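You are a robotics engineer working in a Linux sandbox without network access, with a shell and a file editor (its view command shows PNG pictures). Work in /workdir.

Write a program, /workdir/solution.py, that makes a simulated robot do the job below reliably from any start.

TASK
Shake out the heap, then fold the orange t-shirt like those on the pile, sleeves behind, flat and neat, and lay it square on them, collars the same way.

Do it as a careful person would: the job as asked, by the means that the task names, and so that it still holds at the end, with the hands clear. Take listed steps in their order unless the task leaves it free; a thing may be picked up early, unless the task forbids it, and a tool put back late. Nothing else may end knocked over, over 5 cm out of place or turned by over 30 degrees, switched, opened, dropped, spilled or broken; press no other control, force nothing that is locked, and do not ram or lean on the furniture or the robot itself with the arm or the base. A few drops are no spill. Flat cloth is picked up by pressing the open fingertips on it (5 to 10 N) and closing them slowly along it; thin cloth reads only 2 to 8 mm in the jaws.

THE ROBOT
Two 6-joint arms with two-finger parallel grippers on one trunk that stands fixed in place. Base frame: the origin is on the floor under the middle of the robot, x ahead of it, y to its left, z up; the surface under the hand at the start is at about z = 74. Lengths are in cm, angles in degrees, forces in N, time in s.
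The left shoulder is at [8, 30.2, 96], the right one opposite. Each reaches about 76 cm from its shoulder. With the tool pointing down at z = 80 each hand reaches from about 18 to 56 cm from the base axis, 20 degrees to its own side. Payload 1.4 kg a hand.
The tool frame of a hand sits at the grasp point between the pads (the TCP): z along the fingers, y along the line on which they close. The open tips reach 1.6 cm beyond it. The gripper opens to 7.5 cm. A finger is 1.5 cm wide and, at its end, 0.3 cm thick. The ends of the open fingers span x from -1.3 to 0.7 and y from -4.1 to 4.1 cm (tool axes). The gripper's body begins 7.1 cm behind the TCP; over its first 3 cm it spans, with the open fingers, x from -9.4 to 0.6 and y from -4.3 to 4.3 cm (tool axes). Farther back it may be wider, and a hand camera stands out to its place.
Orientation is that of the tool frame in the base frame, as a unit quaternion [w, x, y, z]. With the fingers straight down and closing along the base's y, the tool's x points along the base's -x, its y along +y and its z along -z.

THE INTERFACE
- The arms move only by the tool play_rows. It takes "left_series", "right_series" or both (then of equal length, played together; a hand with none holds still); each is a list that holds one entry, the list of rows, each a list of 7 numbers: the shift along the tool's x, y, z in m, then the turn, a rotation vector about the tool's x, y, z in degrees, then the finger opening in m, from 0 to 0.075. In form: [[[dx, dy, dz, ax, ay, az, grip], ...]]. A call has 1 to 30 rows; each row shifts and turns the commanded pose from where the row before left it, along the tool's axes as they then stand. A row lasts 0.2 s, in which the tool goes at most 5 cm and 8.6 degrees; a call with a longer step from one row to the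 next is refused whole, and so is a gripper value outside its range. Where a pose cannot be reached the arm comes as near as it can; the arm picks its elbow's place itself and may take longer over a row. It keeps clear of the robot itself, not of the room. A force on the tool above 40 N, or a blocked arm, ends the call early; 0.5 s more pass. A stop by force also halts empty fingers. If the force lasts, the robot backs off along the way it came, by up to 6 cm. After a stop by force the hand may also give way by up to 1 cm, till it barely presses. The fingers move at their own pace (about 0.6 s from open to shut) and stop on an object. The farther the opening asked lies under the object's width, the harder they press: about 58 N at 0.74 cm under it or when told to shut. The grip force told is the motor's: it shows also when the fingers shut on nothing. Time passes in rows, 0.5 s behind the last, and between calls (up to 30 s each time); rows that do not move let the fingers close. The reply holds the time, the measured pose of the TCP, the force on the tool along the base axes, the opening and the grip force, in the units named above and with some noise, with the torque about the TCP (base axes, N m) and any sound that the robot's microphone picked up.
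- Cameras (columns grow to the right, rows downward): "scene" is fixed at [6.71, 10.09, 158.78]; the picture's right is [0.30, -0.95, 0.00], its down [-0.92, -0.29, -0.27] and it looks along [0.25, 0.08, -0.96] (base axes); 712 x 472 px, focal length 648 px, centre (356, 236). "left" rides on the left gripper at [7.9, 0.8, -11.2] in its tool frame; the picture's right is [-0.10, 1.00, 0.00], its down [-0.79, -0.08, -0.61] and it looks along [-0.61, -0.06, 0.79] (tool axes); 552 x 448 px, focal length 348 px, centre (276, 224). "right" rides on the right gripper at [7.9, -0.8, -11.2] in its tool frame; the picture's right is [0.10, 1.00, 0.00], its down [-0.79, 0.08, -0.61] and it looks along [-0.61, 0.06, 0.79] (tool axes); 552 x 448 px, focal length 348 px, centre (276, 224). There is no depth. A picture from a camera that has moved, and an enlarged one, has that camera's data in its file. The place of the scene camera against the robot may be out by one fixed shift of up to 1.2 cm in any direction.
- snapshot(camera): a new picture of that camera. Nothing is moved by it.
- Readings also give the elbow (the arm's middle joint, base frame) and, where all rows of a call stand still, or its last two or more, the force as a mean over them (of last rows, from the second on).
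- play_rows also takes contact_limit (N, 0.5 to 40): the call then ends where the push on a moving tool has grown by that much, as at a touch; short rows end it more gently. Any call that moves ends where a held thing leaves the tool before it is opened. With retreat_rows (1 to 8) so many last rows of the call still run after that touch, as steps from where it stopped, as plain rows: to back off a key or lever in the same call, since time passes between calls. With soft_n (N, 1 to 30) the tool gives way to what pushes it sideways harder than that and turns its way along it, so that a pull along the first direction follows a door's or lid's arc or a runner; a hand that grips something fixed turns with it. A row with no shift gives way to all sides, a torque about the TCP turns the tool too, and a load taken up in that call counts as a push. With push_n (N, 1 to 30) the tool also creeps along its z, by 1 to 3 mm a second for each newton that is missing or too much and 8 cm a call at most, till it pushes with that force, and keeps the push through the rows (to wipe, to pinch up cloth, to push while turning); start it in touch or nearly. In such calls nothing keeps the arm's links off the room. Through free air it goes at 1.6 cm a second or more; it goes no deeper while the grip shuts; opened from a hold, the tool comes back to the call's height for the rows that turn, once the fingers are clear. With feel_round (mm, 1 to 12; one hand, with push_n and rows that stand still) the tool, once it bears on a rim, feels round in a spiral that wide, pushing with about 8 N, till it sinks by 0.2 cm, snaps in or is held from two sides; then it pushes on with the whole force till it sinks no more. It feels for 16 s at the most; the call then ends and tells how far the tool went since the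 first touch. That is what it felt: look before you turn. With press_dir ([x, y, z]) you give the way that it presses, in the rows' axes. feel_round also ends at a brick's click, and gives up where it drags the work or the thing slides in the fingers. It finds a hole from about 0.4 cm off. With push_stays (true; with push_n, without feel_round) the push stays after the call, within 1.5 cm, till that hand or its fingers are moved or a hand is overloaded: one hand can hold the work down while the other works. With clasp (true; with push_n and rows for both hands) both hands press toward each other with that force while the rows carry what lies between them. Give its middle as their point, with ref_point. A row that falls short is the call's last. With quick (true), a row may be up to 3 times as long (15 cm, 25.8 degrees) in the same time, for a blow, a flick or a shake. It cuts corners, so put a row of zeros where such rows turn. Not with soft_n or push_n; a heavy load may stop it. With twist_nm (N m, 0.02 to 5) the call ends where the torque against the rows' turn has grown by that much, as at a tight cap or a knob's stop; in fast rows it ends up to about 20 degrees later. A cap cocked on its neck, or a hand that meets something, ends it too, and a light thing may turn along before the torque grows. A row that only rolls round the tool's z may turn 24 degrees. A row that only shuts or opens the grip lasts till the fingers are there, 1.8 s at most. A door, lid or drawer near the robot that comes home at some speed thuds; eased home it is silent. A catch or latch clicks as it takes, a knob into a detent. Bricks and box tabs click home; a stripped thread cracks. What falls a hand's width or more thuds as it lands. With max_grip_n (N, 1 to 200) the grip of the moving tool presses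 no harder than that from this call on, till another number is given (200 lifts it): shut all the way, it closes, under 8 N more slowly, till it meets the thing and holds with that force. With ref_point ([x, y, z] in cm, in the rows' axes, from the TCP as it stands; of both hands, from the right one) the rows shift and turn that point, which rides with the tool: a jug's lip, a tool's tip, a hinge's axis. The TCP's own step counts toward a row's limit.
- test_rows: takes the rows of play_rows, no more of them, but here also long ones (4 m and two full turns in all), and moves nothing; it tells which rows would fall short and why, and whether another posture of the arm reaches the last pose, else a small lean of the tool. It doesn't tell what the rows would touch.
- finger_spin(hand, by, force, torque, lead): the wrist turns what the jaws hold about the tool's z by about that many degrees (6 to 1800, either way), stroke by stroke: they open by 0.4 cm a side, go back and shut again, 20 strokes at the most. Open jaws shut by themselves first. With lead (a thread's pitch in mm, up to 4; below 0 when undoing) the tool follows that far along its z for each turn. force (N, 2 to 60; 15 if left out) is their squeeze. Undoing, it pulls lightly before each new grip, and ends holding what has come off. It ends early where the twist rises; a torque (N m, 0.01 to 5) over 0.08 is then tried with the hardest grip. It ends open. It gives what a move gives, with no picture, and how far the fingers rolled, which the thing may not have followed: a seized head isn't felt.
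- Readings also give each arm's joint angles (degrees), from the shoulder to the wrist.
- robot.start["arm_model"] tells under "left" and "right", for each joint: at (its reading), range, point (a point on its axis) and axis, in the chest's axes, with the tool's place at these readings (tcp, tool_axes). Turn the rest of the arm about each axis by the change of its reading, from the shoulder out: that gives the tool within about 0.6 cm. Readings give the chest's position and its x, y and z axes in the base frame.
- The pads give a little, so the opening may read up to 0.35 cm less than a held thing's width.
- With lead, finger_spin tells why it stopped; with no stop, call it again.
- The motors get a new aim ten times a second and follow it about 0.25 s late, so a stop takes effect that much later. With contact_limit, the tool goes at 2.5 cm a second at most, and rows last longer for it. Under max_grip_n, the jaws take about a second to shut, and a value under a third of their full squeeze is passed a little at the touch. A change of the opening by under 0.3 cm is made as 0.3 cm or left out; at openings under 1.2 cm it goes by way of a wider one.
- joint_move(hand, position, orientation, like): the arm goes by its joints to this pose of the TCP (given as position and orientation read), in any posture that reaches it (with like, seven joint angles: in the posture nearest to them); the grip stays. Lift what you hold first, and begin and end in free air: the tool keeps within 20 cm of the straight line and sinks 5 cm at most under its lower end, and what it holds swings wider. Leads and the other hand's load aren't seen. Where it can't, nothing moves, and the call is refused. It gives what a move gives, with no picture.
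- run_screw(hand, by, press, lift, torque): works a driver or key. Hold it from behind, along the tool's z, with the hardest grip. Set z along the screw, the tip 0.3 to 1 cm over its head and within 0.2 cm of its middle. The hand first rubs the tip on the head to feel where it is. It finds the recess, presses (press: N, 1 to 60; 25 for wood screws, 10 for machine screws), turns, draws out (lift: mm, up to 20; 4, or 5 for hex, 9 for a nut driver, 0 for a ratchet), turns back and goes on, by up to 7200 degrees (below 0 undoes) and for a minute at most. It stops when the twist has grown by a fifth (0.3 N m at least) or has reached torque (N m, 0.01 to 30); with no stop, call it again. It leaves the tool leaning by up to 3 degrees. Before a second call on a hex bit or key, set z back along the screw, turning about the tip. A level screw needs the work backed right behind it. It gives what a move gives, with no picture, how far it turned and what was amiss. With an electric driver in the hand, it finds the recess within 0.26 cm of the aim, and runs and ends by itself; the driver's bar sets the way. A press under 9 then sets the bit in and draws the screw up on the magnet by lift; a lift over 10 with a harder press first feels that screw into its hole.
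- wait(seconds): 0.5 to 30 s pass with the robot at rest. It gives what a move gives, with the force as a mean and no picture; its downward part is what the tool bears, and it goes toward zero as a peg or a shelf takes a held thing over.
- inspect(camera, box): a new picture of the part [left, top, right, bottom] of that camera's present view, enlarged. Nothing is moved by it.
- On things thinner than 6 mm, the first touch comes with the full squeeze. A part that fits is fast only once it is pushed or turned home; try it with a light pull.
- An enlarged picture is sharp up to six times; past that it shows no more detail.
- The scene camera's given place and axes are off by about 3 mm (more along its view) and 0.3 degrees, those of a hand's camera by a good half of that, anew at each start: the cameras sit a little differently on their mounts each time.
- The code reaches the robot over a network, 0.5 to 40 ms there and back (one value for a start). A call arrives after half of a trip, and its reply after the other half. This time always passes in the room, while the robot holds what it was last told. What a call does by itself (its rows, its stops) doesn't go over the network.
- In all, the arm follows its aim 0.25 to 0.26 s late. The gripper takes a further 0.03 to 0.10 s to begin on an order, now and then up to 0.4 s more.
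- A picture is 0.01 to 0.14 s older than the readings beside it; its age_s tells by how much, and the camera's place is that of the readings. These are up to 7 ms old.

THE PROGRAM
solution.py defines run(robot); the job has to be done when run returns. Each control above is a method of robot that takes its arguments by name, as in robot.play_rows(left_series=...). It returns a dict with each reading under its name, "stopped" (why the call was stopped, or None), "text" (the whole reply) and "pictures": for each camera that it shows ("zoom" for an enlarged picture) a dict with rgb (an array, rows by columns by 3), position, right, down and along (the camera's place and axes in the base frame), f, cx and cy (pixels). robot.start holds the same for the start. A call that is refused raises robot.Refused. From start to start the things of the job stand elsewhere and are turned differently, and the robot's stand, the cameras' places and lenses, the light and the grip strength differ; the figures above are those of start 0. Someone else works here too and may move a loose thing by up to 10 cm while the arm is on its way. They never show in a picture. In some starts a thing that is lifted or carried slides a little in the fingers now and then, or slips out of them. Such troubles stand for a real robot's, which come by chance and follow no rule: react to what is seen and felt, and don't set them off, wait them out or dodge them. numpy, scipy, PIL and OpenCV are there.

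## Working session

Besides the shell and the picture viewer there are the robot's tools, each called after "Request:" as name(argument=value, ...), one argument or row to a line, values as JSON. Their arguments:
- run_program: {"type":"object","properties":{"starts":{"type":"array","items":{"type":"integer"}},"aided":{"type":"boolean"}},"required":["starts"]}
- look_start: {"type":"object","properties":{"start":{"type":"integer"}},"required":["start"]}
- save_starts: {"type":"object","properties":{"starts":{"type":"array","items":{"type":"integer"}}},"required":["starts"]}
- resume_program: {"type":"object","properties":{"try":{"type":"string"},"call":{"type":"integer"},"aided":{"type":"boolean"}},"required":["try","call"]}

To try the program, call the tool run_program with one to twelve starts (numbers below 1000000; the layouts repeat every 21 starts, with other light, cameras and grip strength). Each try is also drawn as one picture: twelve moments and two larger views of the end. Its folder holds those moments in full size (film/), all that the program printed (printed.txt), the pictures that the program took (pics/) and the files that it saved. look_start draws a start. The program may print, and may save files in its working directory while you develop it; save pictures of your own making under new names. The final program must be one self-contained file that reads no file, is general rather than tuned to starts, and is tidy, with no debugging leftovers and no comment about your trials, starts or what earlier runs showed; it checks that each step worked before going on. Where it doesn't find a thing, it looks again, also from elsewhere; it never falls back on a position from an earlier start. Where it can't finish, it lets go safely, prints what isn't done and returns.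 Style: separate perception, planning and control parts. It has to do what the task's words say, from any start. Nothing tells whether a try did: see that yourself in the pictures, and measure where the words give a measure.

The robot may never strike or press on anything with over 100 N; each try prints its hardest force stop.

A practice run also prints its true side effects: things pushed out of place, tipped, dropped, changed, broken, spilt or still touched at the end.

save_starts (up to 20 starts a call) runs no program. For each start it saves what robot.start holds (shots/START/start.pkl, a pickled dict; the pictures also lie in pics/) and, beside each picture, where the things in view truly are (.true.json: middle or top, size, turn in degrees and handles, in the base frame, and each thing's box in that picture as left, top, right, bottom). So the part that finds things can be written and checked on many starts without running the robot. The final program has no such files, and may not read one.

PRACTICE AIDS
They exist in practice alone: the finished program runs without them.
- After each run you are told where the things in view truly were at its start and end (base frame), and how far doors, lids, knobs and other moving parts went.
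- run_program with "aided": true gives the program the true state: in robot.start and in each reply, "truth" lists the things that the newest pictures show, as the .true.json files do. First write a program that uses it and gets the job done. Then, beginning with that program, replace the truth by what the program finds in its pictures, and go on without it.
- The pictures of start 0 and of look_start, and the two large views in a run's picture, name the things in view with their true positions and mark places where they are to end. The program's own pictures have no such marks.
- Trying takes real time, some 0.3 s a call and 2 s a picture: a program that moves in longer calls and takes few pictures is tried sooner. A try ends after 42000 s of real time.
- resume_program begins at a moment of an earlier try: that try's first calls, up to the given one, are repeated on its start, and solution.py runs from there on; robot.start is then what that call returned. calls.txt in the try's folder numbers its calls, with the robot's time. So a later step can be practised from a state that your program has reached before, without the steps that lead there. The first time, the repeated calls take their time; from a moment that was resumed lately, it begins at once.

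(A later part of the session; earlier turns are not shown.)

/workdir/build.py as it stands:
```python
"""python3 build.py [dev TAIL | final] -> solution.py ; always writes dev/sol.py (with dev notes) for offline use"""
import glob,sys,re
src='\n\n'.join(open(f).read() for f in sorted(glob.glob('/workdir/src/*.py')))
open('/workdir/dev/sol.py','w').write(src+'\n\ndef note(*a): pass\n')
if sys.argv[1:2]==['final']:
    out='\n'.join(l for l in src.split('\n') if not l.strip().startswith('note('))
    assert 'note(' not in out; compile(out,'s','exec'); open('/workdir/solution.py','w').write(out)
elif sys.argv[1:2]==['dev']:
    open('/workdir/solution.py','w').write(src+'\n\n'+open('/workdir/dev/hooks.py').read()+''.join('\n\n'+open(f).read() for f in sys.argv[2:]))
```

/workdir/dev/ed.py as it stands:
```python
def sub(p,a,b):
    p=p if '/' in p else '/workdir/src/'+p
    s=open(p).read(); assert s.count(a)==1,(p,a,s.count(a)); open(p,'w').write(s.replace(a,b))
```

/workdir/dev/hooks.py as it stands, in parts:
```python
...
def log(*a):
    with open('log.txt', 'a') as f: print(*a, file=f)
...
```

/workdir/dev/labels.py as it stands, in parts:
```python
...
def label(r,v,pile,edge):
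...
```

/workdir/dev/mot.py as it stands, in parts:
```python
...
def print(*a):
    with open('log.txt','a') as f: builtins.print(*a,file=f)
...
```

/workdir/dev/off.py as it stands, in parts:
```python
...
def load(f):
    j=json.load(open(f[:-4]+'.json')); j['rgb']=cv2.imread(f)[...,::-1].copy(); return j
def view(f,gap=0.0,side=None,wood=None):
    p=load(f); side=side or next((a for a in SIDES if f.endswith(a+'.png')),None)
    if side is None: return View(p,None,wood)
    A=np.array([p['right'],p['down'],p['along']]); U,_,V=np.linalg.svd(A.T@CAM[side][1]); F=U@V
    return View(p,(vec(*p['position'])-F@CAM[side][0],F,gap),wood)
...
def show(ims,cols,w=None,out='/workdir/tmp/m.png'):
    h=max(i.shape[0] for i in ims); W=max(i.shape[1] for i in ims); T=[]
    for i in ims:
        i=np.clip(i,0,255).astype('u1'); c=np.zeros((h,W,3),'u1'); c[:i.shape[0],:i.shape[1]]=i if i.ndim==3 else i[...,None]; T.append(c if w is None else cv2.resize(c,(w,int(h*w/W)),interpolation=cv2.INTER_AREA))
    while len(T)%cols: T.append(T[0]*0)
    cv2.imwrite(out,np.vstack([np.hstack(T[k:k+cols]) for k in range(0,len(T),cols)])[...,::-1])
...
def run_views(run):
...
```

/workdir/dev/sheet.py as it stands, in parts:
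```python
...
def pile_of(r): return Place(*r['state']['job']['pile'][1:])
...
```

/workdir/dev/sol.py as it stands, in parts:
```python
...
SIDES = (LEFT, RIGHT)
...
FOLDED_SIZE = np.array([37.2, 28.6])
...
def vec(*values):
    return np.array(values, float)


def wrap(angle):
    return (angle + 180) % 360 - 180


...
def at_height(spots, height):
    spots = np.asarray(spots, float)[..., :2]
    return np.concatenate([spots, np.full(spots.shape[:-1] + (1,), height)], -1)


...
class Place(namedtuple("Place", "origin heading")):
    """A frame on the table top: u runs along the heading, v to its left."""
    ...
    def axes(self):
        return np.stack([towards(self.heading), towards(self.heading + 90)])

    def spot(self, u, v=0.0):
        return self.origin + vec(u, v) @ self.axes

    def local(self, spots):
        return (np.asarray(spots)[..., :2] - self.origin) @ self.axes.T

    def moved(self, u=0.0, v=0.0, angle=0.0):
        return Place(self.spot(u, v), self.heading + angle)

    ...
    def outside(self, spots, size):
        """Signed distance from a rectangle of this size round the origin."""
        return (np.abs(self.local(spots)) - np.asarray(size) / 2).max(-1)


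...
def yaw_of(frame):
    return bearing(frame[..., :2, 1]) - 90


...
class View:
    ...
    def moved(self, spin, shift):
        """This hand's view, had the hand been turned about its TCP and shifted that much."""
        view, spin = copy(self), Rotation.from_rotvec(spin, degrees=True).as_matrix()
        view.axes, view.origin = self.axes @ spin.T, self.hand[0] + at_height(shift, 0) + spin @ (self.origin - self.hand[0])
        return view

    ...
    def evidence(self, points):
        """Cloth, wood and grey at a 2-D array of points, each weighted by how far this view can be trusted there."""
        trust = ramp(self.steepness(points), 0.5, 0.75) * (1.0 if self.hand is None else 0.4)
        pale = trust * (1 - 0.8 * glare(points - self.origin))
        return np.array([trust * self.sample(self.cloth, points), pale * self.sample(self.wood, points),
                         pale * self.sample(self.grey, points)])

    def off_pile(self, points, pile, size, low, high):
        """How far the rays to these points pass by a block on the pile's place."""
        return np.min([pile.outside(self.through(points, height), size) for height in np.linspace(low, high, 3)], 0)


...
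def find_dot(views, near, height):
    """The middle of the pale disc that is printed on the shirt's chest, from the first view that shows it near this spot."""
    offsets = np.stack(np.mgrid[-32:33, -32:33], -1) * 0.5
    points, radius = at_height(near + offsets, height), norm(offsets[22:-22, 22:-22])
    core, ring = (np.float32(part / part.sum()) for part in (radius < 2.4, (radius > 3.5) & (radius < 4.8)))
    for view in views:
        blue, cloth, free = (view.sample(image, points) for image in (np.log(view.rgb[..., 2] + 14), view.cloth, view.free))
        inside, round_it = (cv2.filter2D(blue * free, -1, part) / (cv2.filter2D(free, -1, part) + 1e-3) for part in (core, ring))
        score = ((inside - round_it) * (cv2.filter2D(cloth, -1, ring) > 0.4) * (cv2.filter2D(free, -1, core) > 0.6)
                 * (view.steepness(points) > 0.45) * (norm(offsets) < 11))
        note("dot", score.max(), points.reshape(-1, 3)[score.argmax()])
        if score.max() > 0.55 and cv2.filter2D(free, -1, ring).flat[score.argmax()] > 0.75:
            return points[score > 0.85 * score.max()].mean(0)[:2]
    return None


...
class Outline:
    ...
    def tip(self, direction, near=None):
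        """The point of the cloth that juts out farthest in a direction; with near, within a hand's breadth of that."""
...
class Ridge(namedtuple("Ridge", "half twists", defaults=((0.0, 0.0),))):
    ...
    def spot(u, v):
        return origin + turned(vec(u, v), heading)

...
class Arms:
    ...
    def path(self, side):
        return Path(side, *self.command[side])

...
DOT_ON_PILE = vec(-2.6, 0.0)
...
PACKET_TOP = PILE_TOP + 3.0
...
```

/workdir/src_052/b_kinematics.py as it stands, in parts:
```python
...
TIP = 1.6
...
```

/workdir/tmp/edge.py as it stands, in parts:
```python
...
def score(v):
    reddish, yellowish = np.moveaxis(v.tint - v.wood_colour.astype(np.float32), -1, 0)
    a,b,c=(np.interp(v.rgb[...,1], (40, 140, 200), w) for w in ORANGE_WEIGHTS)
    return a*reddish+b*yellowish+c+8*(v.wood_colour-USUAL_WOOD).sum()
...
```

View /workdir/tmp/m.png

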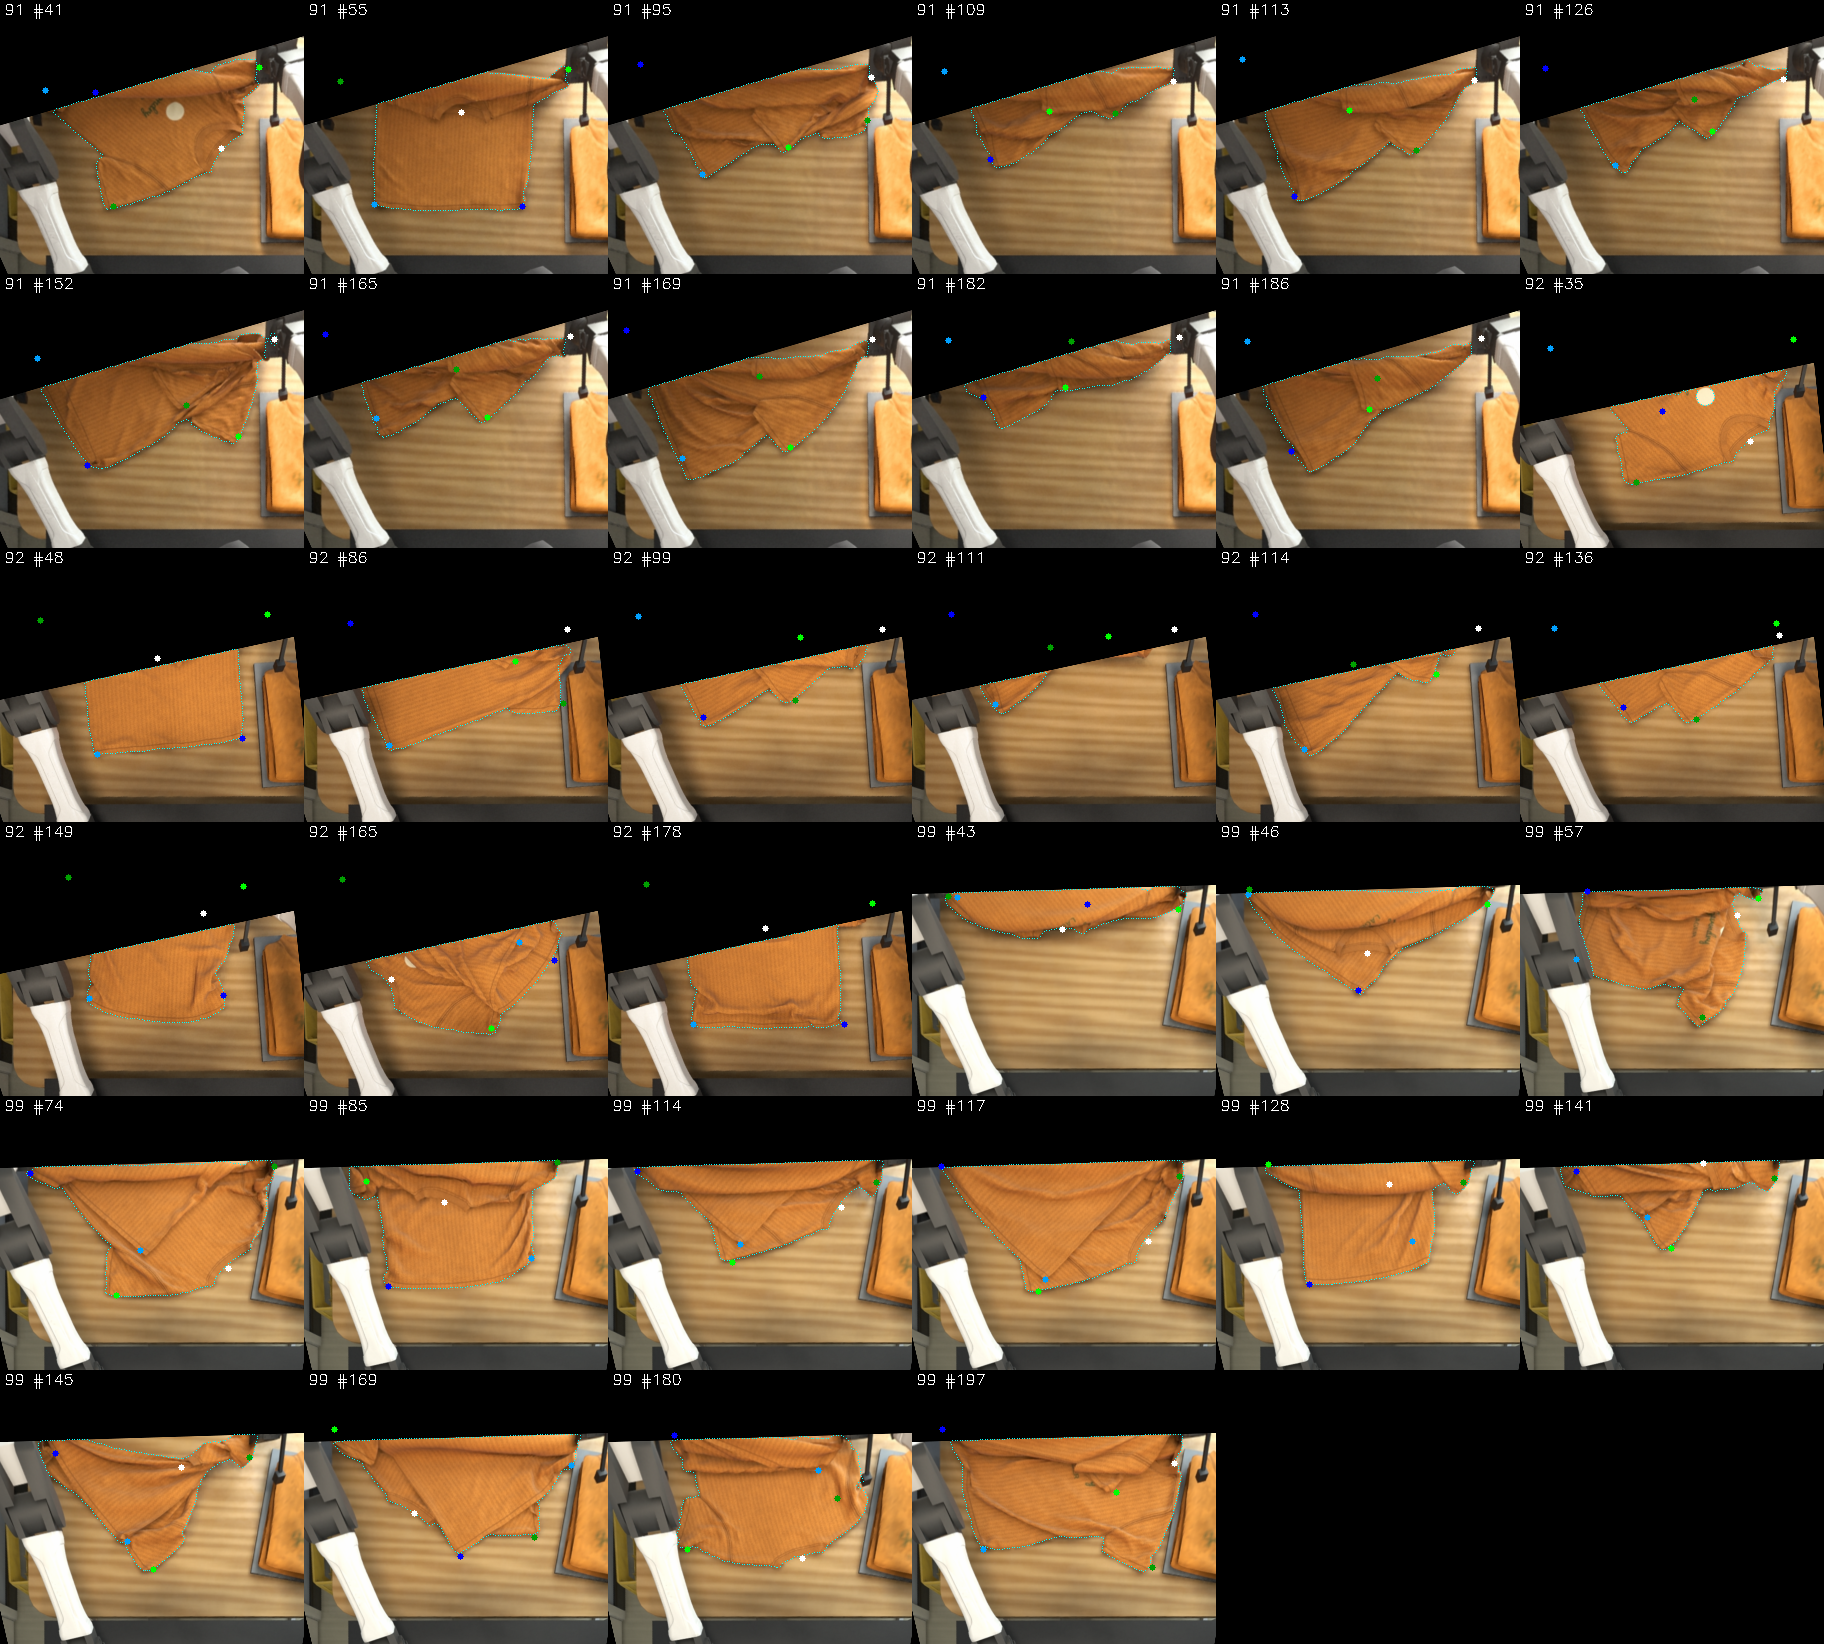

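```bash
cd /workdir; grep -n -A22 "def turn_round" src_042/f_task.py | cut -c1-170; python3 dev/brief.py 042 | tr -d '\n' | sed 's/==/\n==/g' | sed -E 's/@[0-9]+ (LOCAL|push|half|laid|packet)[^;]*;//g; s/\[[a-z][^]]*\]//g; s/ +/ /g; s/spread \([^)]*\)/sp/g' | cut -c1-420
```

```text
280:    def turn_round(self):
281-        """Swap the ends of the hem between the hands, so that the shirt's other face will come up."""
282-        ridge, place = Ridge(12), Place(vec(max(39, self.edge + 16), 0), -90.0)
283-        for half, back, angle, height in ((18, 20, 90, 132), (15, 31, 60, 128), (13, 30, 45, 100)):
284-            self.arms.carry(Ridge(half).way(place.moved(-back, 0, angle), [(0, height)]), speed=6)
285-        self.arms.carry(ridge.way(place, [(-10, 82), (0, 77.5)]), speed=4)
286-        self.arms.let_go()
287-        outline = self.survey(place, (12, 34))
288-        self.take_tips(outline, {side: outline.tip(unit(vec(1, -0.5 * sign)) @ place.axes, place.spot(0, -sign * ridge.half))
289-                                 for side, sign in SIGN.items()})
290-
291-    def spread(self):
292-        """Get the shirt to lie flat and face up; gives the line along which to fold it across, its width and the views."""
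293-        rumpled, face_up = 0, False
294-        for _ in range(7):
295-            ridge = self.find_hem()
296-            place = self.fling(ridge)
297-            try:
298-                outline = self.survey(place.moved(26), (52, 54))
299-                body, width = outline.body(place)
300-                dot = find_dot(outline.views, body.spot(44), TABLE + 0.4)
301-                note("spread", body, width, None if dot is None else body.local(dot))
302-                if width and dot is not None:

== 76 @ side line {'left': 1.8, 'right': 26.0}; R shake L shake R S66 l14 l2 hem- L S58 l8 hem- R S72 l3 hem- L S60 l2 hem- L S60 l3 hem- L shake R S65 l-0 HEM0.5 L R S40 FLING@208 @213 sp None None; L R TURN@222 L R S33 shake R S67 l12 hem- L S55 @291 TIME UP;
== 77 @ side line {'left': 1.8, 'right': 26.0}; R shake L shake R S68 l2 hem- R S61 l-2 hem- L S69 l-1 HEM0.66 L R S40 FLING@123 @135 sp 44.3 [45.7 -2.3]; L R 3 -5.] @175 TROUBLE push out of reach; 3 -15.3] @176 TROUBLE out of reach;
== 78 @ side line {'left': 1.8, 'right': 26.0}; R shake L shake R S65 l18 l6 hem- R S72 l2 hem- L S69 l-0 HEM0.5 L R S41 FLING@128 @140 sp 46.08 None; L R TURN@149 L R S43 FLING@184 @196 sp None [40.8 3.7]; L R S45 FLING@215 @227 sp 46.06 [48.9 -0.7]; L R L @262 TROUBLE the fold across is not neat;
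== 79 @ side line {'left': 1.8, 'right': 28.6}; R shake L shake R S66 l18 l6 hem- R S59 l2 HEM0.41 L R S44 FLING@101 @113 sp 46.61 None; L R TURN@122 L R S39 FLING@153 @165 sp None [38.4 2.2]; L R S43 FLING@183 @195 sp None [41.2 -1.8]; L R shake R S70 l6 hem- L S68 l0 HEM0.35 L R S47 FLING@273 @286 sp 46.8 [47.2 0.7]; L R L R @441 TIME UP;
== 80 @ side line {'left': 1.8, 'right': 26.0}; @15 TROUBLE the pile was not found;
== 81 @ side line {'left': 1.8, 'right': 26.0}; R shake L shake R S67 l26 l15 hem- L S62 l20 l6 hem- R S51 l6 hem- R S58 l21 l5 hem- L S55 l-3 hem- R shake L S67 l6 hem- L S67 l2 HEM0.31 L R S42 FLING@239 @244 sp 45.81 [46.9 -0. ]; L R L R @357 TROUBLE the shirt does not lie square on the pile;
== 82 @ side line {'left': 1.8, 'right': 28.6}; R shake L shake R S81 l0 hem- L S69 l1 HEM0.25 L R S46 FLING@103 @115 sp 45.8 [46.9 -0.3]; L R L R 
== 83 @ side line {'left': 1.8, 'right': 28.6}; R shake L shake R S69 l-1 hem- R S64 l0 HEM0.53 L R S42 FLING@99 @111 sp 45.8 None; L R TURN@119 L R S36 shake R S67 l13 hem- L S72 l3 hem- L S73 l5 hem- L shake R S70 l-0 hem- L S63 l3 HEM0.59 L R S43 @290 TIME UP;
== 84 @ side line {'left': 1.8, 'right': 28.6}; R shake L shake R S81 l-3 hem- R S63 l2 HEM0.39 L R S44 FLING@99 @108 sp None None; L R TURN@116 L R S35 shake R S65 l18 l4 hem- L S51 l6 HEM0.38 L R S43 FLING@214 @226 sp 46.57 [47.3 -0.4]; L R L R 
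== 85 @ side line {'left': 1.8, 'right': 28.6}; R shake L shake R S69 l4 hem- L S68 l0 HEM0.45 L R S41 FLING@109 @117 sp None None; L R TURN@126 L R S36 shake R S68 l7 hem- L S64 l1 HEM0.57 L R S40 FLING@218 @226 sp None [41.2 -0.7]; L R shake R S64 l15 l3 hem- L S53 @292 TIME UP;
== 86 @ side line {'left': 1.8, 'right': 28.6}; R shake L shake R S70 l-4 hem- R S69 l-0 HEM0.55 L R S42 FLING@93 @102 sp 44.88 None; L R TURN@110 L R S39 FLING@140 @146 sp None [33.4 -1.5]; L R S46 FLING@169 @174 sp None [34.2 -1.6]; L R shake R S73 l-0 hem- L S69 l-1 HEM0.51 L R S42 FLING@248 @257 sp 44.05 [45.2 0. ]; L R L R 
== 87 @ side line {'left': 1.8, 'right': 26.0}; R shake L shake R S68 l5 hem- R S69 l1 HEM0.37 L R S46 FLING@100 @108 sp 46.43 [45.3 0.3]; L R L R 
```

```bash
cd /workdir; grep -A12 "let_go<fold_across" runs/052_start95/log.txt | cut -c1-200; echo; grep -B8 -A3 "TROUBLE hem" runs/052_start98/log.txt | cut -c1-260; echo; grep -B12 "  packet" runs/052_start93/log.txt | cut -c1-200; python3 - <<'EOF'
import sys; sys.path.insert(0,'/workdir/dev')
from off import *
R=run_views('052_start95'); ims=[load(r['file'])['rgb'] for r in R if 'locate_top' in r['who'] or 'survey' in r['who']][-3:]
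R=run_views('052_start93'); ims+=[load(r['file'])['rgb'] for r in R if 'look_down' in r['who']][-2:]
R=run_views('052_start98'); ims+=[load(r['file'])['rgb'] for r in R if r['call']<175 and r['camera']=='right'][-1:]
show(ims,3,500)
EOF
```

```text
#162 [let_go<fold_across<_fold_across] 24s t=256.4 | l [49.2 53.8 83.2] e[-0.2 -0.4 -1.2] 2d F[ 0 -1 -1] g2.99 | r [22.4 18.3 83.4] e[ 0.  -0.1 -1.2] 1d F[ 3  9 -2] g2.99
#163 [travel<park<survey] 4s t=259.7 | l [18.9 53.3 99.9] e[ 0.7  0.3 -0.1] 1d F[1 2 2] g4.46 | r [ 18.5 -53.5 100. ] e[ 0.3 -0.6  0. ] 1d F[ 2 -4  2] g4.5
#164 see scene T [[68.6, 39.9, 74.1], [46.0, 1.6, 74.2], [36.3, 5.8, 74.1], [69.5, 41.2, 75.3]] neck [63.1, 15.2, 74.2] open 0.51 top 78.1 P78 [43.7, -33.5] -8.0 P76 [43.1, -32.8] -11.0 P74 [43.6, -33
#165 see scene(zoom)
#166 [travel<look_at<survey] 3s t=262.4 | l [ 39.4  44.5 107.8] e[-0.5 -0.3 -1.2] 4d F[-1  0 -3] g0.0
#167 see left
   aligned left [ 1.1 -3.2  1.6] [ 0.6 -0.1]
   top (35.2,36.9,-35.7) 0.13 -23.07 22.45 [31.1 31.9 32.6 33.6 34.7 36.  35.5 35.2 35.2 35.4 35.7 36.3 37.1 36.2 35.3 34.9 34.  32.6 32.1]
   dot 0.88 [48.2 27.3 74.8]
   dot 0.0 [31.2 12.3 74.8]
   dot 1.03 [48.2 28.8 74.8]
TROUBLE job the print does not show on the folded shirt
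#168 [let_go<put_down<tidy_up] 2s t=264.1 | l [ 40.   44.7 109.7] e[ 0.1 -0.1 -0.3] 1d F[-2  0 -4] g2.99 | r [ 18.5 -53.3 107.5] e[ 0.3 -0.3  0.2] 1d F[-2  1 -1] g4.5

   hem None 0.75
#164 [let_go<take_lowest<find_hem] 15s t=267.8 | r [ 65.7 -18.6  90.9] e[ 0.8  0.1 -0. ] 1d F[4 0 1] g2.99
#165 [travel<hover<pinch] 18s t=269.9 | r [40.2 12.  78.6] e[-0.1 -0.   1.1] 1d F[0 0 1] g4.46
#166 see right T [[58.8, 31.4, 74.2], [71.0, 49.4, 83.2], [38.7, 12.0, 74.6], [70.5, -16.5, 74.9]] neck [63.2, -15.1, 74.5] open 0.47 top 85.2
   hover r [40.4 12.4] c-9 yaw 66 lean 15 shift [ 0.4 -0.6]
#167 [press_and_close<pinch<take_tips] 10s t=271.0 | r [39.7 12.  77.5] e[2.2 2.6 6.1] 8d F[-7 -7  1] g4.46
    ! stops so far: 1, the hardest at 43 N
    ! stopped in row 3 (right hand): the force on the tool passed its limit at 43 N (the readings are from after the stop); the commanded pose is now the measured one
   TROUBLE hem a move ended early: stopped in row 3 (right hand): the force on the tool passed its limit at 43 N (the readings are from after the stop); the commanded pose is now the measured one
#168 [let_go<leave_to<find_hem] 11s t=272.3 | r [40.6 13.1 86. ] e[0.9 1.2 1.2] 3d F[-4 -5  1] g4.46
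    ! stops so far: 1, the hardest at 43 N
#169 [travel<park<leave_to] 26s t=275.2 | r [ 17.3 -52.8 101.6] e[-0.9  0.2  1.6] 3d F[ 0 -2  2] g4.46

#124 see right T [[59.9, -29.4, 79.1], [52.0, -39.4, 79.8], [55.0, -30.5, 79.2], [57.0, -24.5, 79.0]] neck [64.2, -35.9, 79.1] open 0.32 top 83.1 P78 [53.1, -28.4] -35.0 P76 [52.9, -27.6] -38.0 P74 [5
#125 [travel<look_down<extra_views] 2s t=217.9 | r [ 50.1 -28.   89.7] e[-0.6 -0.9 -0.2] 4d F[-9  0 -4] g7.5
#126 see right
#127 [travel<park<fit_pile] 2s t=219.7 | r [ 18.2 -53.5 100.4] e[ 0.  -0.6  0.4] 1d F[ 1 -2  2] g4.51
#128 see scene T [[59.9, -29.4, 79.1], [52.0, -39.4, 79.8], [55.0, -30.5, 79.2], [57.0, -24.5, 79.0]] neck [64.2, -35.9, 79.1] open 0.32 top 83.1
#129 [travel<look_at<fit_pile] 2s t=221.8 | r [ 51.6 -22.2 109.1] e[-0.8  0.2  0.1] 2d F[-7  0 -5] g0.0
#130 see right T [[59.9, -29.4, 79.1], [52.0, -39.4, 79.8], [55.0, -30.5, 79.2], [57.0, -24.5, 79.0]] neck [64.2, -35.9, 79.1] open 0.32 top 83.1 P78 [53.1, -28.4] -35.0 P76 [52.9, -27.6] -38.0 P74 [5
   pile (52.7,-27.4,-33.9) 0.61
   dot 0.16 [ 48.7 -18.1  81.9]
#131 [travel<look_down<find_top_dot] 2s t=224.0 | r [ 50.7 -26.9  90.4] e[-0.   0.2  0.5] 3d F[-10   0  -4] g7.5
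#132 see right
   dot 1.0 [ 47.7 -28.1  81.9]
   packet [inf  0.] 3.5 [-0.8  0.9] 1.35
```

View /workdir/tmp/m.png

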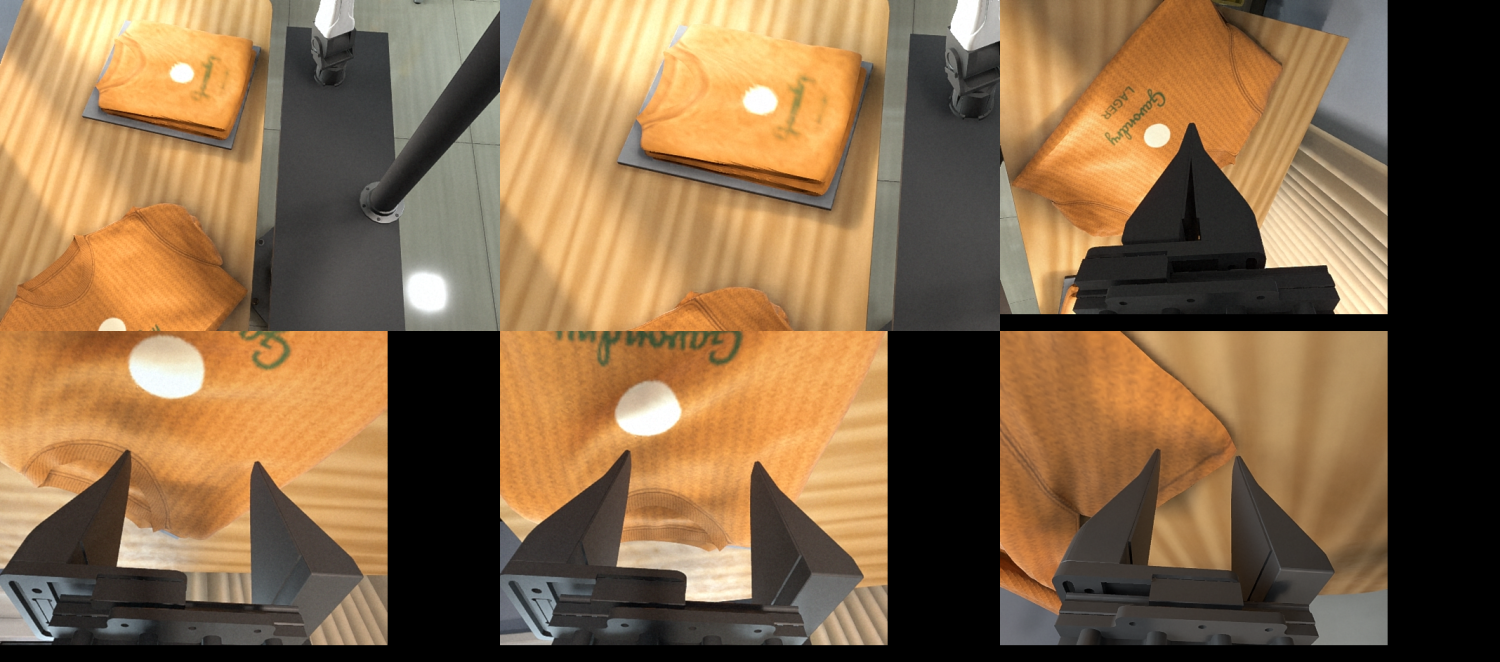

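```bash
cd /workdir; cat > tmp/layerr.py <<'EOF'
import sys,re; sys.path.insert(0,'/workdir/dev')
from off import *
for run in sys.argv[1:]:
    ck=pickle.load(open(f'/workdir/runs/{run}/ck.pkl','rb')); L=open(f'/workdir/runs/{run}/log.txt').read().split('\n')
    T={float(re.search(r' t=([\d.]+)',l).group(1)):l for l in L if '[carry<lay_on_pile' in l}
    print('==',run); n=0
    for t,key,st in ck:
        if t in T and n<5:
            n+=1; P=Place(*st['job']['pile'][1:]); out=''
            for k,s in enumerate(SIDES):
                p=vec(*key[3*k:3*k+3]); c,F,_=st['command'][s]; tip=c+TIP*F[:,2]
                out+=f" {s[0]} tip {np.append(P.local(tip),tip[2])} e {np.append((p-c)[:2]@P.axes.T,(p-c)[2])}"
            if n in (2,3,4): print(out)
EOF
python3 tmp/layerr.py 052_start{88,89,90,93,94,97,100}; sed -n 1,149p src/b_kinematics.py | grep -n -A16 "def braced"
```

```text
== 052_start88
 l tip [-19.7 -10.  125.4] e [ 0.7  0.6 -1. ] r tip [  6.3 -10.  125.4] e [-1.9  1.3 -0.9]
 l tip [-19.7   6.5  98.1] e [ 1.1 -0.3  0.1] r tip [ 6.3  5.6 98. ] e [-1.6  0.7 -1.2]
 l tip [-19.7 -14.3  80.6] e [ 1.2 -0.3  1.9] r tip [  6.3 -14.3  80.6] e [-1.5  0.1  0.9]
== 052_start89
 l tip [-20.4 -10.  125.4] e [1.5 1.4 0.1] r tip [  7.4 -10.  125.4] e [-1.4  1.2 -0.5]
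 l tip [-20.4   6.6  98.2] e [1.3 0.1 1.2] r tip [ 7.4  5.6 98.1] e [-1.9  0.1 -1.8]
 l tip [-20.4 -14.3  80.6] e [1.8 0.4 1.1] r tip [  7.4 -14.3  80.6] e [-1.5  0.6  0.4]
== 052_start90
 l tip [-17.1  -7.  122.4] e [ 0.1  0.2 -0.7] r tip [  4.9  -7.  122.4] e [ 0.2  0.8 -1.7]
 l tip [-17.1   2.5  95. ] e [0.  0.1 1.3] r tip [ 4.9  1.9 95. ] e [ 0.1  0.4 -0.8]
 l tip [-17.1 -14.3  80.6] e [0.4 0.4 2. ] r tip [  4.9 -14.3  80.6] e [-0.4  0.1  1. ]
== 052_start93
 l tip [-19.9  -4.  122.4] e [ 1.5  0.3 -1.7] r tip [  7.3  -4.  122.4] e [-1.3  0.7  0.1]
 l tip [-19.9   2.5  95. ] e [1.1 0.4 1.3] r tip [ 7.3  1.8 94.9] e [-1.1  0.6 -0.1]
 l tip [-19.9 -14.3  80.6] e [1.3 0.9 1.1] r tip [  7.3 -14.3  80.6] e [-1.2  0.2  1. ]
== 052_start94
 l tip [-20.5 -10.  122.4] e [1.1 1.2 0.3] r tip [  7.4 -10.  122.4] e [-1.3  0.9  0.5]
 l tip [-20.5   4.7  96.7] e [1.4 0.2 1.4] r tip [ 7.4  3.9 96.7] e [-1.   0.5 -0.5]
 l tip [-20.5 -14.3  80.6] e [1.3 0.6 1.5] r tip [  7.4 -14.3  80.6] e [-1.   1.   1.2]
== 052_start97
 l tip [-20.5 -10.  125.4] e [ 1.3  1.1 -1.2] r tip [  8.5 -10.  125.4] e [-0.3  0.7 -0.5]
 l tip [-20.5   6.6  98.1] e [0.7 0.8 0.8] r tip [ 8.5  5.6 98.1] e [-0.7 -0.1 -1.4]
 l tip [-20.5 -14.3  80.6] e [1.  1.  0.6] r tip [  8.5 -14.3  80.6] e [-0.5 -0.1  0.3]
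== 052_start100
 l tip [-20.2 -10.  125.4] e [1.4 1.2 0.3] r tip [  7.1 -10.  125.4] e [-0.9  1.1 -0.8]
 l tip [-20.2   6.6  98.2] e [ 1.3 -0.2  1.2] r tip [ 7.1  5.7 98.2] e [-1.6  0.3 -1.8]
 l tip [-20.2 -14.3  80.6] e [ 1.8 -0.   1.4] r tip [  7.1 -14.3  80.6] e [-1.2  0.5  0.7]
143:def braced(side, point, frame, push):
144-    """The pose to command so that the soft arm rests at (point, frame) while its tool pushes with that force."""
145-    q, _ = solve_arm(side, point, frame)
146-    moved = arm_chain(side, q[..., None, :] + 0.01 * np.eye(6))[0][..., -1, :] - arm_chain(side, q)[0][..., -1:, :]
147-    torque = (moved @ push[..., None])[..., 0] / np.radians(1.0)
148-    chain, frame = arm_chain(side, q + JOINT_GIVE * torque + JOINT_DRAG * np.tanh(torque / 0.2))
149-    return chain[..., -1, :], frame
```

```bash
cd /workdir; cat > tmp/sidepinch.py <<'EOF'
import sys,re; sys.path.insert(0,'/workdir/dev')
from off import *
for run in sys.argv[1:]:
    ck=pickle.load(open(f'/workdir/runs/{run}/ck.pkl','rb')); L=open(f'/workdir/runs/{run}/log.txt').read().split('\n')
    R=run_views(run)
    half=[l for l in L if l.strip().startswith('half')][-1]; w=re.findall(r'-?[\d.]+',half); w=list(map(float,w))
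    fold=Place(vec(*w[:2]),w[2]); top=Place(fold.spot(w[7],w[8]),w[6]).moved(-w[7])
    print('==',run,np.round(top.origin,1),top.heading)
    for k,l in enumerate(L):
        if '[press_and_close<pinch<take_side_line' in l:
            t=float(re.search(r' t=([\d.]+)',l).group(1)); call=int(l[1:].split()[0]); _,key,st=[c for c in ck if c[0]==t][0]
            for r in R:
                if call-3<=r['call']<call and 'pinch' in r:
                    s=r['camera']; j=SIDES.index(s); p=vec(*key[3*j:3*j+3]); hp,hF=r['poses'][s]; F=r['state']['command'][s][1]
                    pin,shift=r['pinch']; tip=p+TIP*F[:,2]
                    print('  ',s[0],'want',top.local(pin[0]),'shift',shift@top.axes.T,'read-steered',(tip[:2]-pin[0]+shift)@top.axes.T,'z %.1f'%tip[2],'yaw %.0f'%wrap(yaw_of(F)-top.heading),'z axis',np.round(np.degrees(np.arcsin(F[:2,2]@top.axes.T))),'gap',re.findall(r' g([\d.]+)',l)[min(j,len(re.findall(r' g([\d.]+)',l))-1)])
EOF
python3 tmp/sidepinch.py 052_start{88,89,90,93,94,97,100}
```

```text
== 052_start88 [34.6 36.6] -35.99
   l want [  1.  -14.3] shift [-0.9  0.2] read-steered [-0.3  0.2] z 74.4 yaw 16 z axis [0. 0.] gap 0.64
   r want [ 26.  -14.3] shift [1.8 0.9] read-steered [ 0.1 -0.1] z 75.0 yaw 25 z axis [27. 12.] gap 0.67
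== 052_start89 [36.1 37.9] -40.11
   l want [  1.  -14.3] shift [0.3 0.3] read-steered [ 0.1 -0.1] z 74.3 yaw 16 z axis [0. 0.] gap 0.66
   r want [ 26.  -14.3] shift [0.5 0.7] read-steered [-0.3 -0.8] z 74.5 yaw 30 z axis [26. 14.] gap 0.61
== 052_start90 [35.6 36.1] -40.83
   l want [  1.  -14.3] shift [-1.4 -0.2] read-steered [-0.4  1.1] z 74.5 yaw 22 z axis [0. 0.] gap 0.0
   r want [ 26.  -14.3] shift [3.1 1.5] read-steered [0.9 0.6] z 74.9 yaw 20 z axis [28. 10.] gap 0.59
   l want [  2.  -14.3] shift [-2.3 -0.1] read-steered [1.2 1. ] z 75.0 yaw -30 z axis [ 26. -14.] gap 0.55
== 052_start93 [35.  36.1] -37.74
   l want [  1.  -14.3] shift [-0.4  0.3] read-steered [0.7 1.1] z 74.4 yaw -23 z axis [14. -6.] gap 0.54
   r want [ 26.  -14.3] shift [0.  0.2] read-steered [-0.2  0.2] z 74.9 yaw 16 z axis [36. 10.] gap 0.65
== 052_start94 [34.9 34.9] -36.77
   l want [  1.  -14.3] shift [-0.1 -0.9] read-steered [0.6 0.6] z 74.6 yaw -27 z axis [13. -7.] gap 0.68
   r want [ 26.  -14.3] shift [0.2 0.1] read-steered [ 0.3 -0.7] z 74.8 yaw 14 z axis [36.  9.] gap 0.68
== 052_start97 [34.3 34.2] -31.03
   l want [  1.  -14.3] shift [0.4 0.1] read-steered [-0.4  0.3] z 74.1 yaw -25 z axis [14. -6.] gap 0.42
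   r want [ 26.  -14.3] shift [ 0.1 -0. ] read-steered [-0.4  0.9] z 75.6 yaw 18 z axis [35. 11.] gap 0.73
== 052_start100 [35.2 36.8] -37.39
   l want [  1.  -14.3] shift [-1.  -0.8] read-steered [-0.2 -0.9] z 74.2 yaw 19 z axis [0. 0.] gap 0.64
   r want [ 26.  -14.4] shift [-0.3  0.1] read-steered [-0.7 -0.2] z 74.8 yaw 26 z axis [27. 13.] gap 0.67
```

```bash
cd /workdir; ls runs/052_start89/film; python3 - <<'EOF'
import sys; sys.path.insert(0,'/workdir/dev')
from off import *
im=cv2.imread('/workdir/runs/052_start89/film.png'); print(im.shape)
ims=[]
for s in (89,97,88,100):
    R=run_views(f'052_start{s}'); rs=[r for r in R if 'extra_views' in r['who'] and not r['zoom']]
    ims.append(load(rs[0]['file'])['rgb'][:330])
show(ims,2)
EOF
```

```text
00_0s.png
01_24s.png
02_55s.png
03_95s.png
04_124s.png
05_168s.png
06_216s.png
07_281s.png
08_328s.png
09_362s.png
10_386s.png
11_411s.png
(1000, 1280, 3)
```

View /workdir/runs/052_start89/film.png

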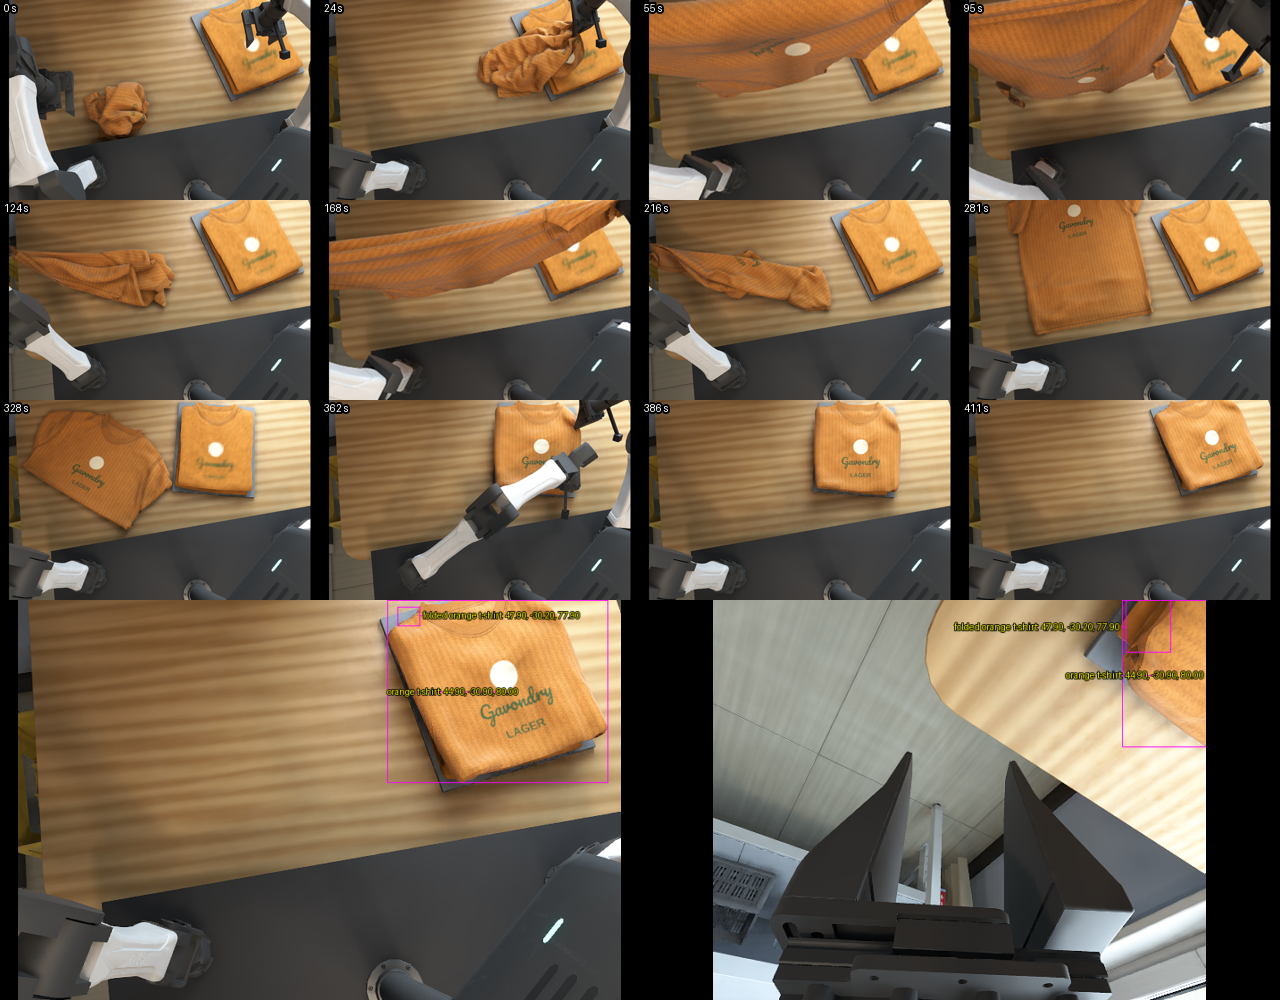

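View /workdir/tmp/m.png

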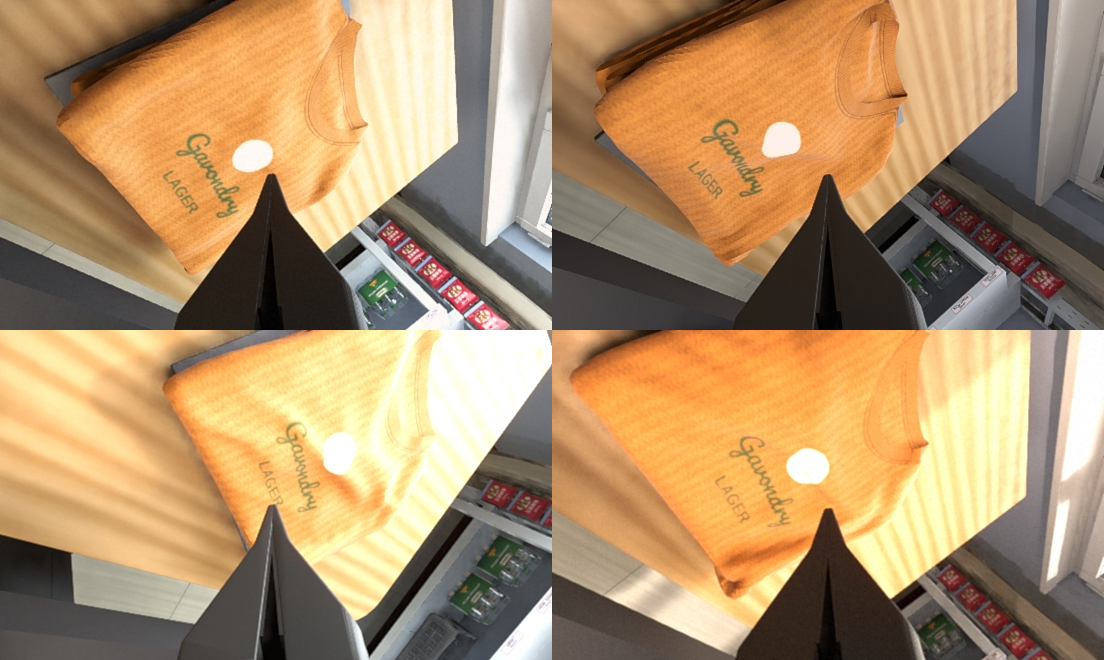

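```bash
cd /workdir; cat > tmp/ov.py <<'EOF'
import sys,re; sys.path.insert(0,'/workdir/dev')
from sheet import *
def protrusion(view,pile,z=80.0):
    off=np.stack(np.mgrid[-28:28:0.5,-24:24:0.5],-1); pts=at_height(pile.origin+off@pile.axes,z)
    cloth,wood,grey=view.evidence(pts); m=np.uint8((cloth>wood+grey)&(cloth>0.1)); m=cv2.morphologyEx(m,cv2.MORPH_OPEN,np.ones((3,3)))
    lab,n=ndimage.label(m); m=(lab>0)&np.isin(lab,lab[pile.outside(pts,FOLDED_SIZE)<-3])
    out={}
    for nm,d in (('top',pile.outside(pts,FOLDED_SIZE)),('blk',view.off_pile(pts,pile,FOLDED_SIZE,77,81))):
        out[nm]=[d[m&q].max(initial=-9) for q in ((off[...,0]<0)&(off[...,1]>0),(off[...,0]<0)&(off[...,1]<0),(off[...,0]>0)&(off[...,1]>0),(off[...,0]>0)&(off[...,1]<0))]
    return out,m
ims=[]
for run in sorted(glob.glob('/workdir/runs/04[2-9]_*')+glob.glob('/workdir/runs/05*')):
    run=os.path.basename(run); L=open(f'/workdir/runs/{run}/log.txt').read()
    m=re.findall(r'LOCAL free .*box (\[.*\]\])',L)
    if not m: continue
    box=np.array(eval(m[0])); box=box[np.argsort((box[:,0]>0)*2+(box[:,1]<0))]; tru=(np.abs(box)-FOLDED_SIZE/2).max(1)
    R=run_views(run); k0=[k for k,r in enumerate(R) if r['who'].startswith('tr<') and r['state']['job']['on_pile']]
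    rs=[r for r in R if 'check_packet' in r['who'] and not r['zoom']]
    out=f'{run[:3]}_{run[9:]:4s} truth {tru}'
    for r in rs[:2]:
        v=r['load'](); P=pile_of(r); dot=find_dot([v],P.spot(-2.6),PACKET_TOP)
        if r['camera']=='scene': sd=dot; Q=P
        elif dot is None: out+=' | r no dot'; continue
        else: Q=Place(dot,P.heading).moved(*-(P.local(sd) if sd is not None else vec(-2.6,-.9)))
        o,mask=protrusion(v,Q); out+=f" | {r['camera'][0]} {np.array(o['blk'])}"+(f" dot {P.local(dot)-DOT_ON_PILE}" if dot is not None and r['camera']=='scene' else '')
    print(out)
EOF
python3 - <<'EOF'
import sys; sys.path.insert(0,'/workdir/dev')
from ed import sub
sub('src/c_shirt.py','''    core, ring = (np.float32(part / part.sum()) for part in (radius < 2.4, (radius > 3.5) & (radius < 4.8)))''','''    core, whole, ring = (np.float32(part / part.sum()) for part in (radius < 2.4, radius < 3, (radius > 3.5) & (radius < 4.8)))''')
sub('src/c_shirt.py','''cv2.filter2D(free, -1, ring).flat[score.argmax()] > 0.75:''','''cv2.filter2D(free, -1, whole).flat[score.argmax()] > 0.88:''')
EOF
python3 build.py; python3 - <<'EOF'
import sys; sys.path.insert(0,'/workdir/dev')
from off import *
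import sol; sol.note=lambda *a:print('  ',*a)
R=run_views('052_start95')
for r in [r for r in R if r['call'] in (164,167)]: print(r['camera'],find_dot([r['load']()],vec(47,28),74.8))
R=run_views('052_start93')
for r in [r for r in R if r['call'] in (126,132)]: print(r['camera'],find_dot([r['load']()],vec(50,-27),81.9))
EOF
python3 tmp/ov.py
```

```text
   dot 0.8899646 [48.  27.  74.8]
scene None
   dot 1.0275908 [45.  28.  74.8]
left None
   dot 1.0123906 [ 47.5 -27.   81.9]
right [ 47.9 -26.8]
   dot 1.013197 [ 47.5 -28.5  81.9]
right [ 47.6 -28.2]
042_79   truth [-0.6  0.9  1.4  0.9] | s [ 1.1 -0.1  1.6 -3.1] dot [-1.6 -0.5]
042_81   truth [ 5.7 -0.1  0.5  2.6] | s [ 7.2  4.6 -0.4  1.5] dot [-0.9 -0.2]
042_82   truth [-2.2  0.2  0.5 -0.4] | s [ 0.1 -9.   0.6 -9. ]
042_84   truth [ 5.3  0.6  1.5 -1.5] | s [ 4.9  2.8  0.9 -0.8] dot [-2.2  0.5]
042_86   truth [ 0.2 -0.4  2.1 -0.4] | s [0.  0.6 1.  1.1] dot [-0.3 -0.2]
042_87   truth [ 0.6 -1.5  0.2 -0.6] | s [0.2 0.7 0.4 2.2] dot [-0.8 -0.1]
044_87   truth [ 2.3 -0.4 -4.1  1.8] | s [ 2.8  2.2 -0.3  1.7] dot [ 0.3 -0. ]
045_87   truth [-1.7 -0.8  0.7  3.3] | s [0.8 0.2 1.3 2.1] dot [ 1.  -0.3]
046_87   truth [-1.4 -1.   2.   2.2] | s [1.3 0.2 1.8 2.1] dot [-0.4  0.2]
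047_87   truth [-2.5 -0.4  0.4  2.3] | s [-0.3  0.2  0.8  2.1] dot [0.2 0.3]
048_87   truth [-2.  -1.7  0.4 -0.5] | s [0.2 1.2 0.2 1.6] dot [ 0.6 -1.1]
049_87   truth [-1.8 -1.1  0.5 -1.5] | s [0.1 0.7 0.8 0.7] dot [ 1.4 -0.9]
050_87   truth [-0.8 -0.7  2.  -2. ] | s [1.3 0.7 1.8 1.6] dot [ 1.  -1.1]
051_87   truth [-1.4 -0.9  0.7  2.6] | s [ 0.8 -0.3  1.8  2.6] dot [ 1.3 -0.4]
052_100  truth [ 4.8  0.   3.6 -2.7] | s [4.2 0.4 4.2 0.4] dot [-0.1  1.1]
052_88   truth [ 1.6 -0.2 -1.2 -0.8] | s [ 1.8  3.1 -0.5  3.1] dot [-0.7 -0.3]
052_89   truth [ 0.6  0.6  1.6 -0.6] | s [1.7 1.4 1.7 1.4] dot [-0.3 -1.1]
052_90   truth [ 4.4 -3.2  2.3 -1.8] | s [3.5 0.1 1.5 0.6] dot [0.1 0.9]
052_93   truth [ 4.   2.   0.  -2.5] | s [ 3.3  1.2 -9.  -9. ]
052_94   truth [ 5.5 -0.5  1.3  0.1] | s [ 5.1 -0.   2.5 -8.8] dot [-0.3  0.2]
052_97   truth [ 0.   0.7 -2.5 -0.1] | s [ 0.4  2.3 -1.   2.8] dot [-1.1 -0.6]
```

```bash
cd /workdir; cat > dev/t_nil.py <<'EOF'
def go(robot):
    pass
EOF
python3 build.py dev dev/t_nil.py
```

```text
(no output)
```

Request:
resume_program(
  try="052_start88",
  call=1,
  aided=true,
)

```text
start 88: the program ran to its end; ended at 2 s after 0 calls; force stops 0; side effects: none; picture: runs/053_start88/film.png
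truly, at the start (base frame, cm): orange t-shirt middle [32.4, 16.4, 78.6], its own corners (two of the hem, then the upper outer ends) [[42.2, 12.1, 74.2], [39.0, 14.0, 74.1], [42.0, 20.3, 77.0], [41.9, 18.9, 74.4]], the middle of its top edge [26.6, 18.5, 81.9], 12% lying open; folded orange t-shirt middle [47.5, -36.3, 77.9], turned -104.0 degrees; folded orange t-shirt middle [47.0, -35.6, 76.0], turned -107.0 degrees; shirt board middle [47.4, -36.0, 74.5], turned -106.0 degrees
truly, at the end (base frame, cm): orange t-shirt middle [32.4, 16.4, 78.6], its own corners (two of the hem, then the upper outer ends) [[42.2, 12.1, 74.2], [39.0, 14.0, 74.1], [42.0, 20.3, 77.0], [41.9, 18.9, 74.4]], the middle of its top edge [26.6, 18.5, 81.9], 12% lying open; folded orange t-shirt middle [47.5, -36.3, 77.9], turned -104.0 degrees; folded orange t-shirt middle [47.0, -35.6, 76.0], turned -107.0 degrees; shirt board middle [47.4, -36.0, 74.5], turned -106.0 degrees
```

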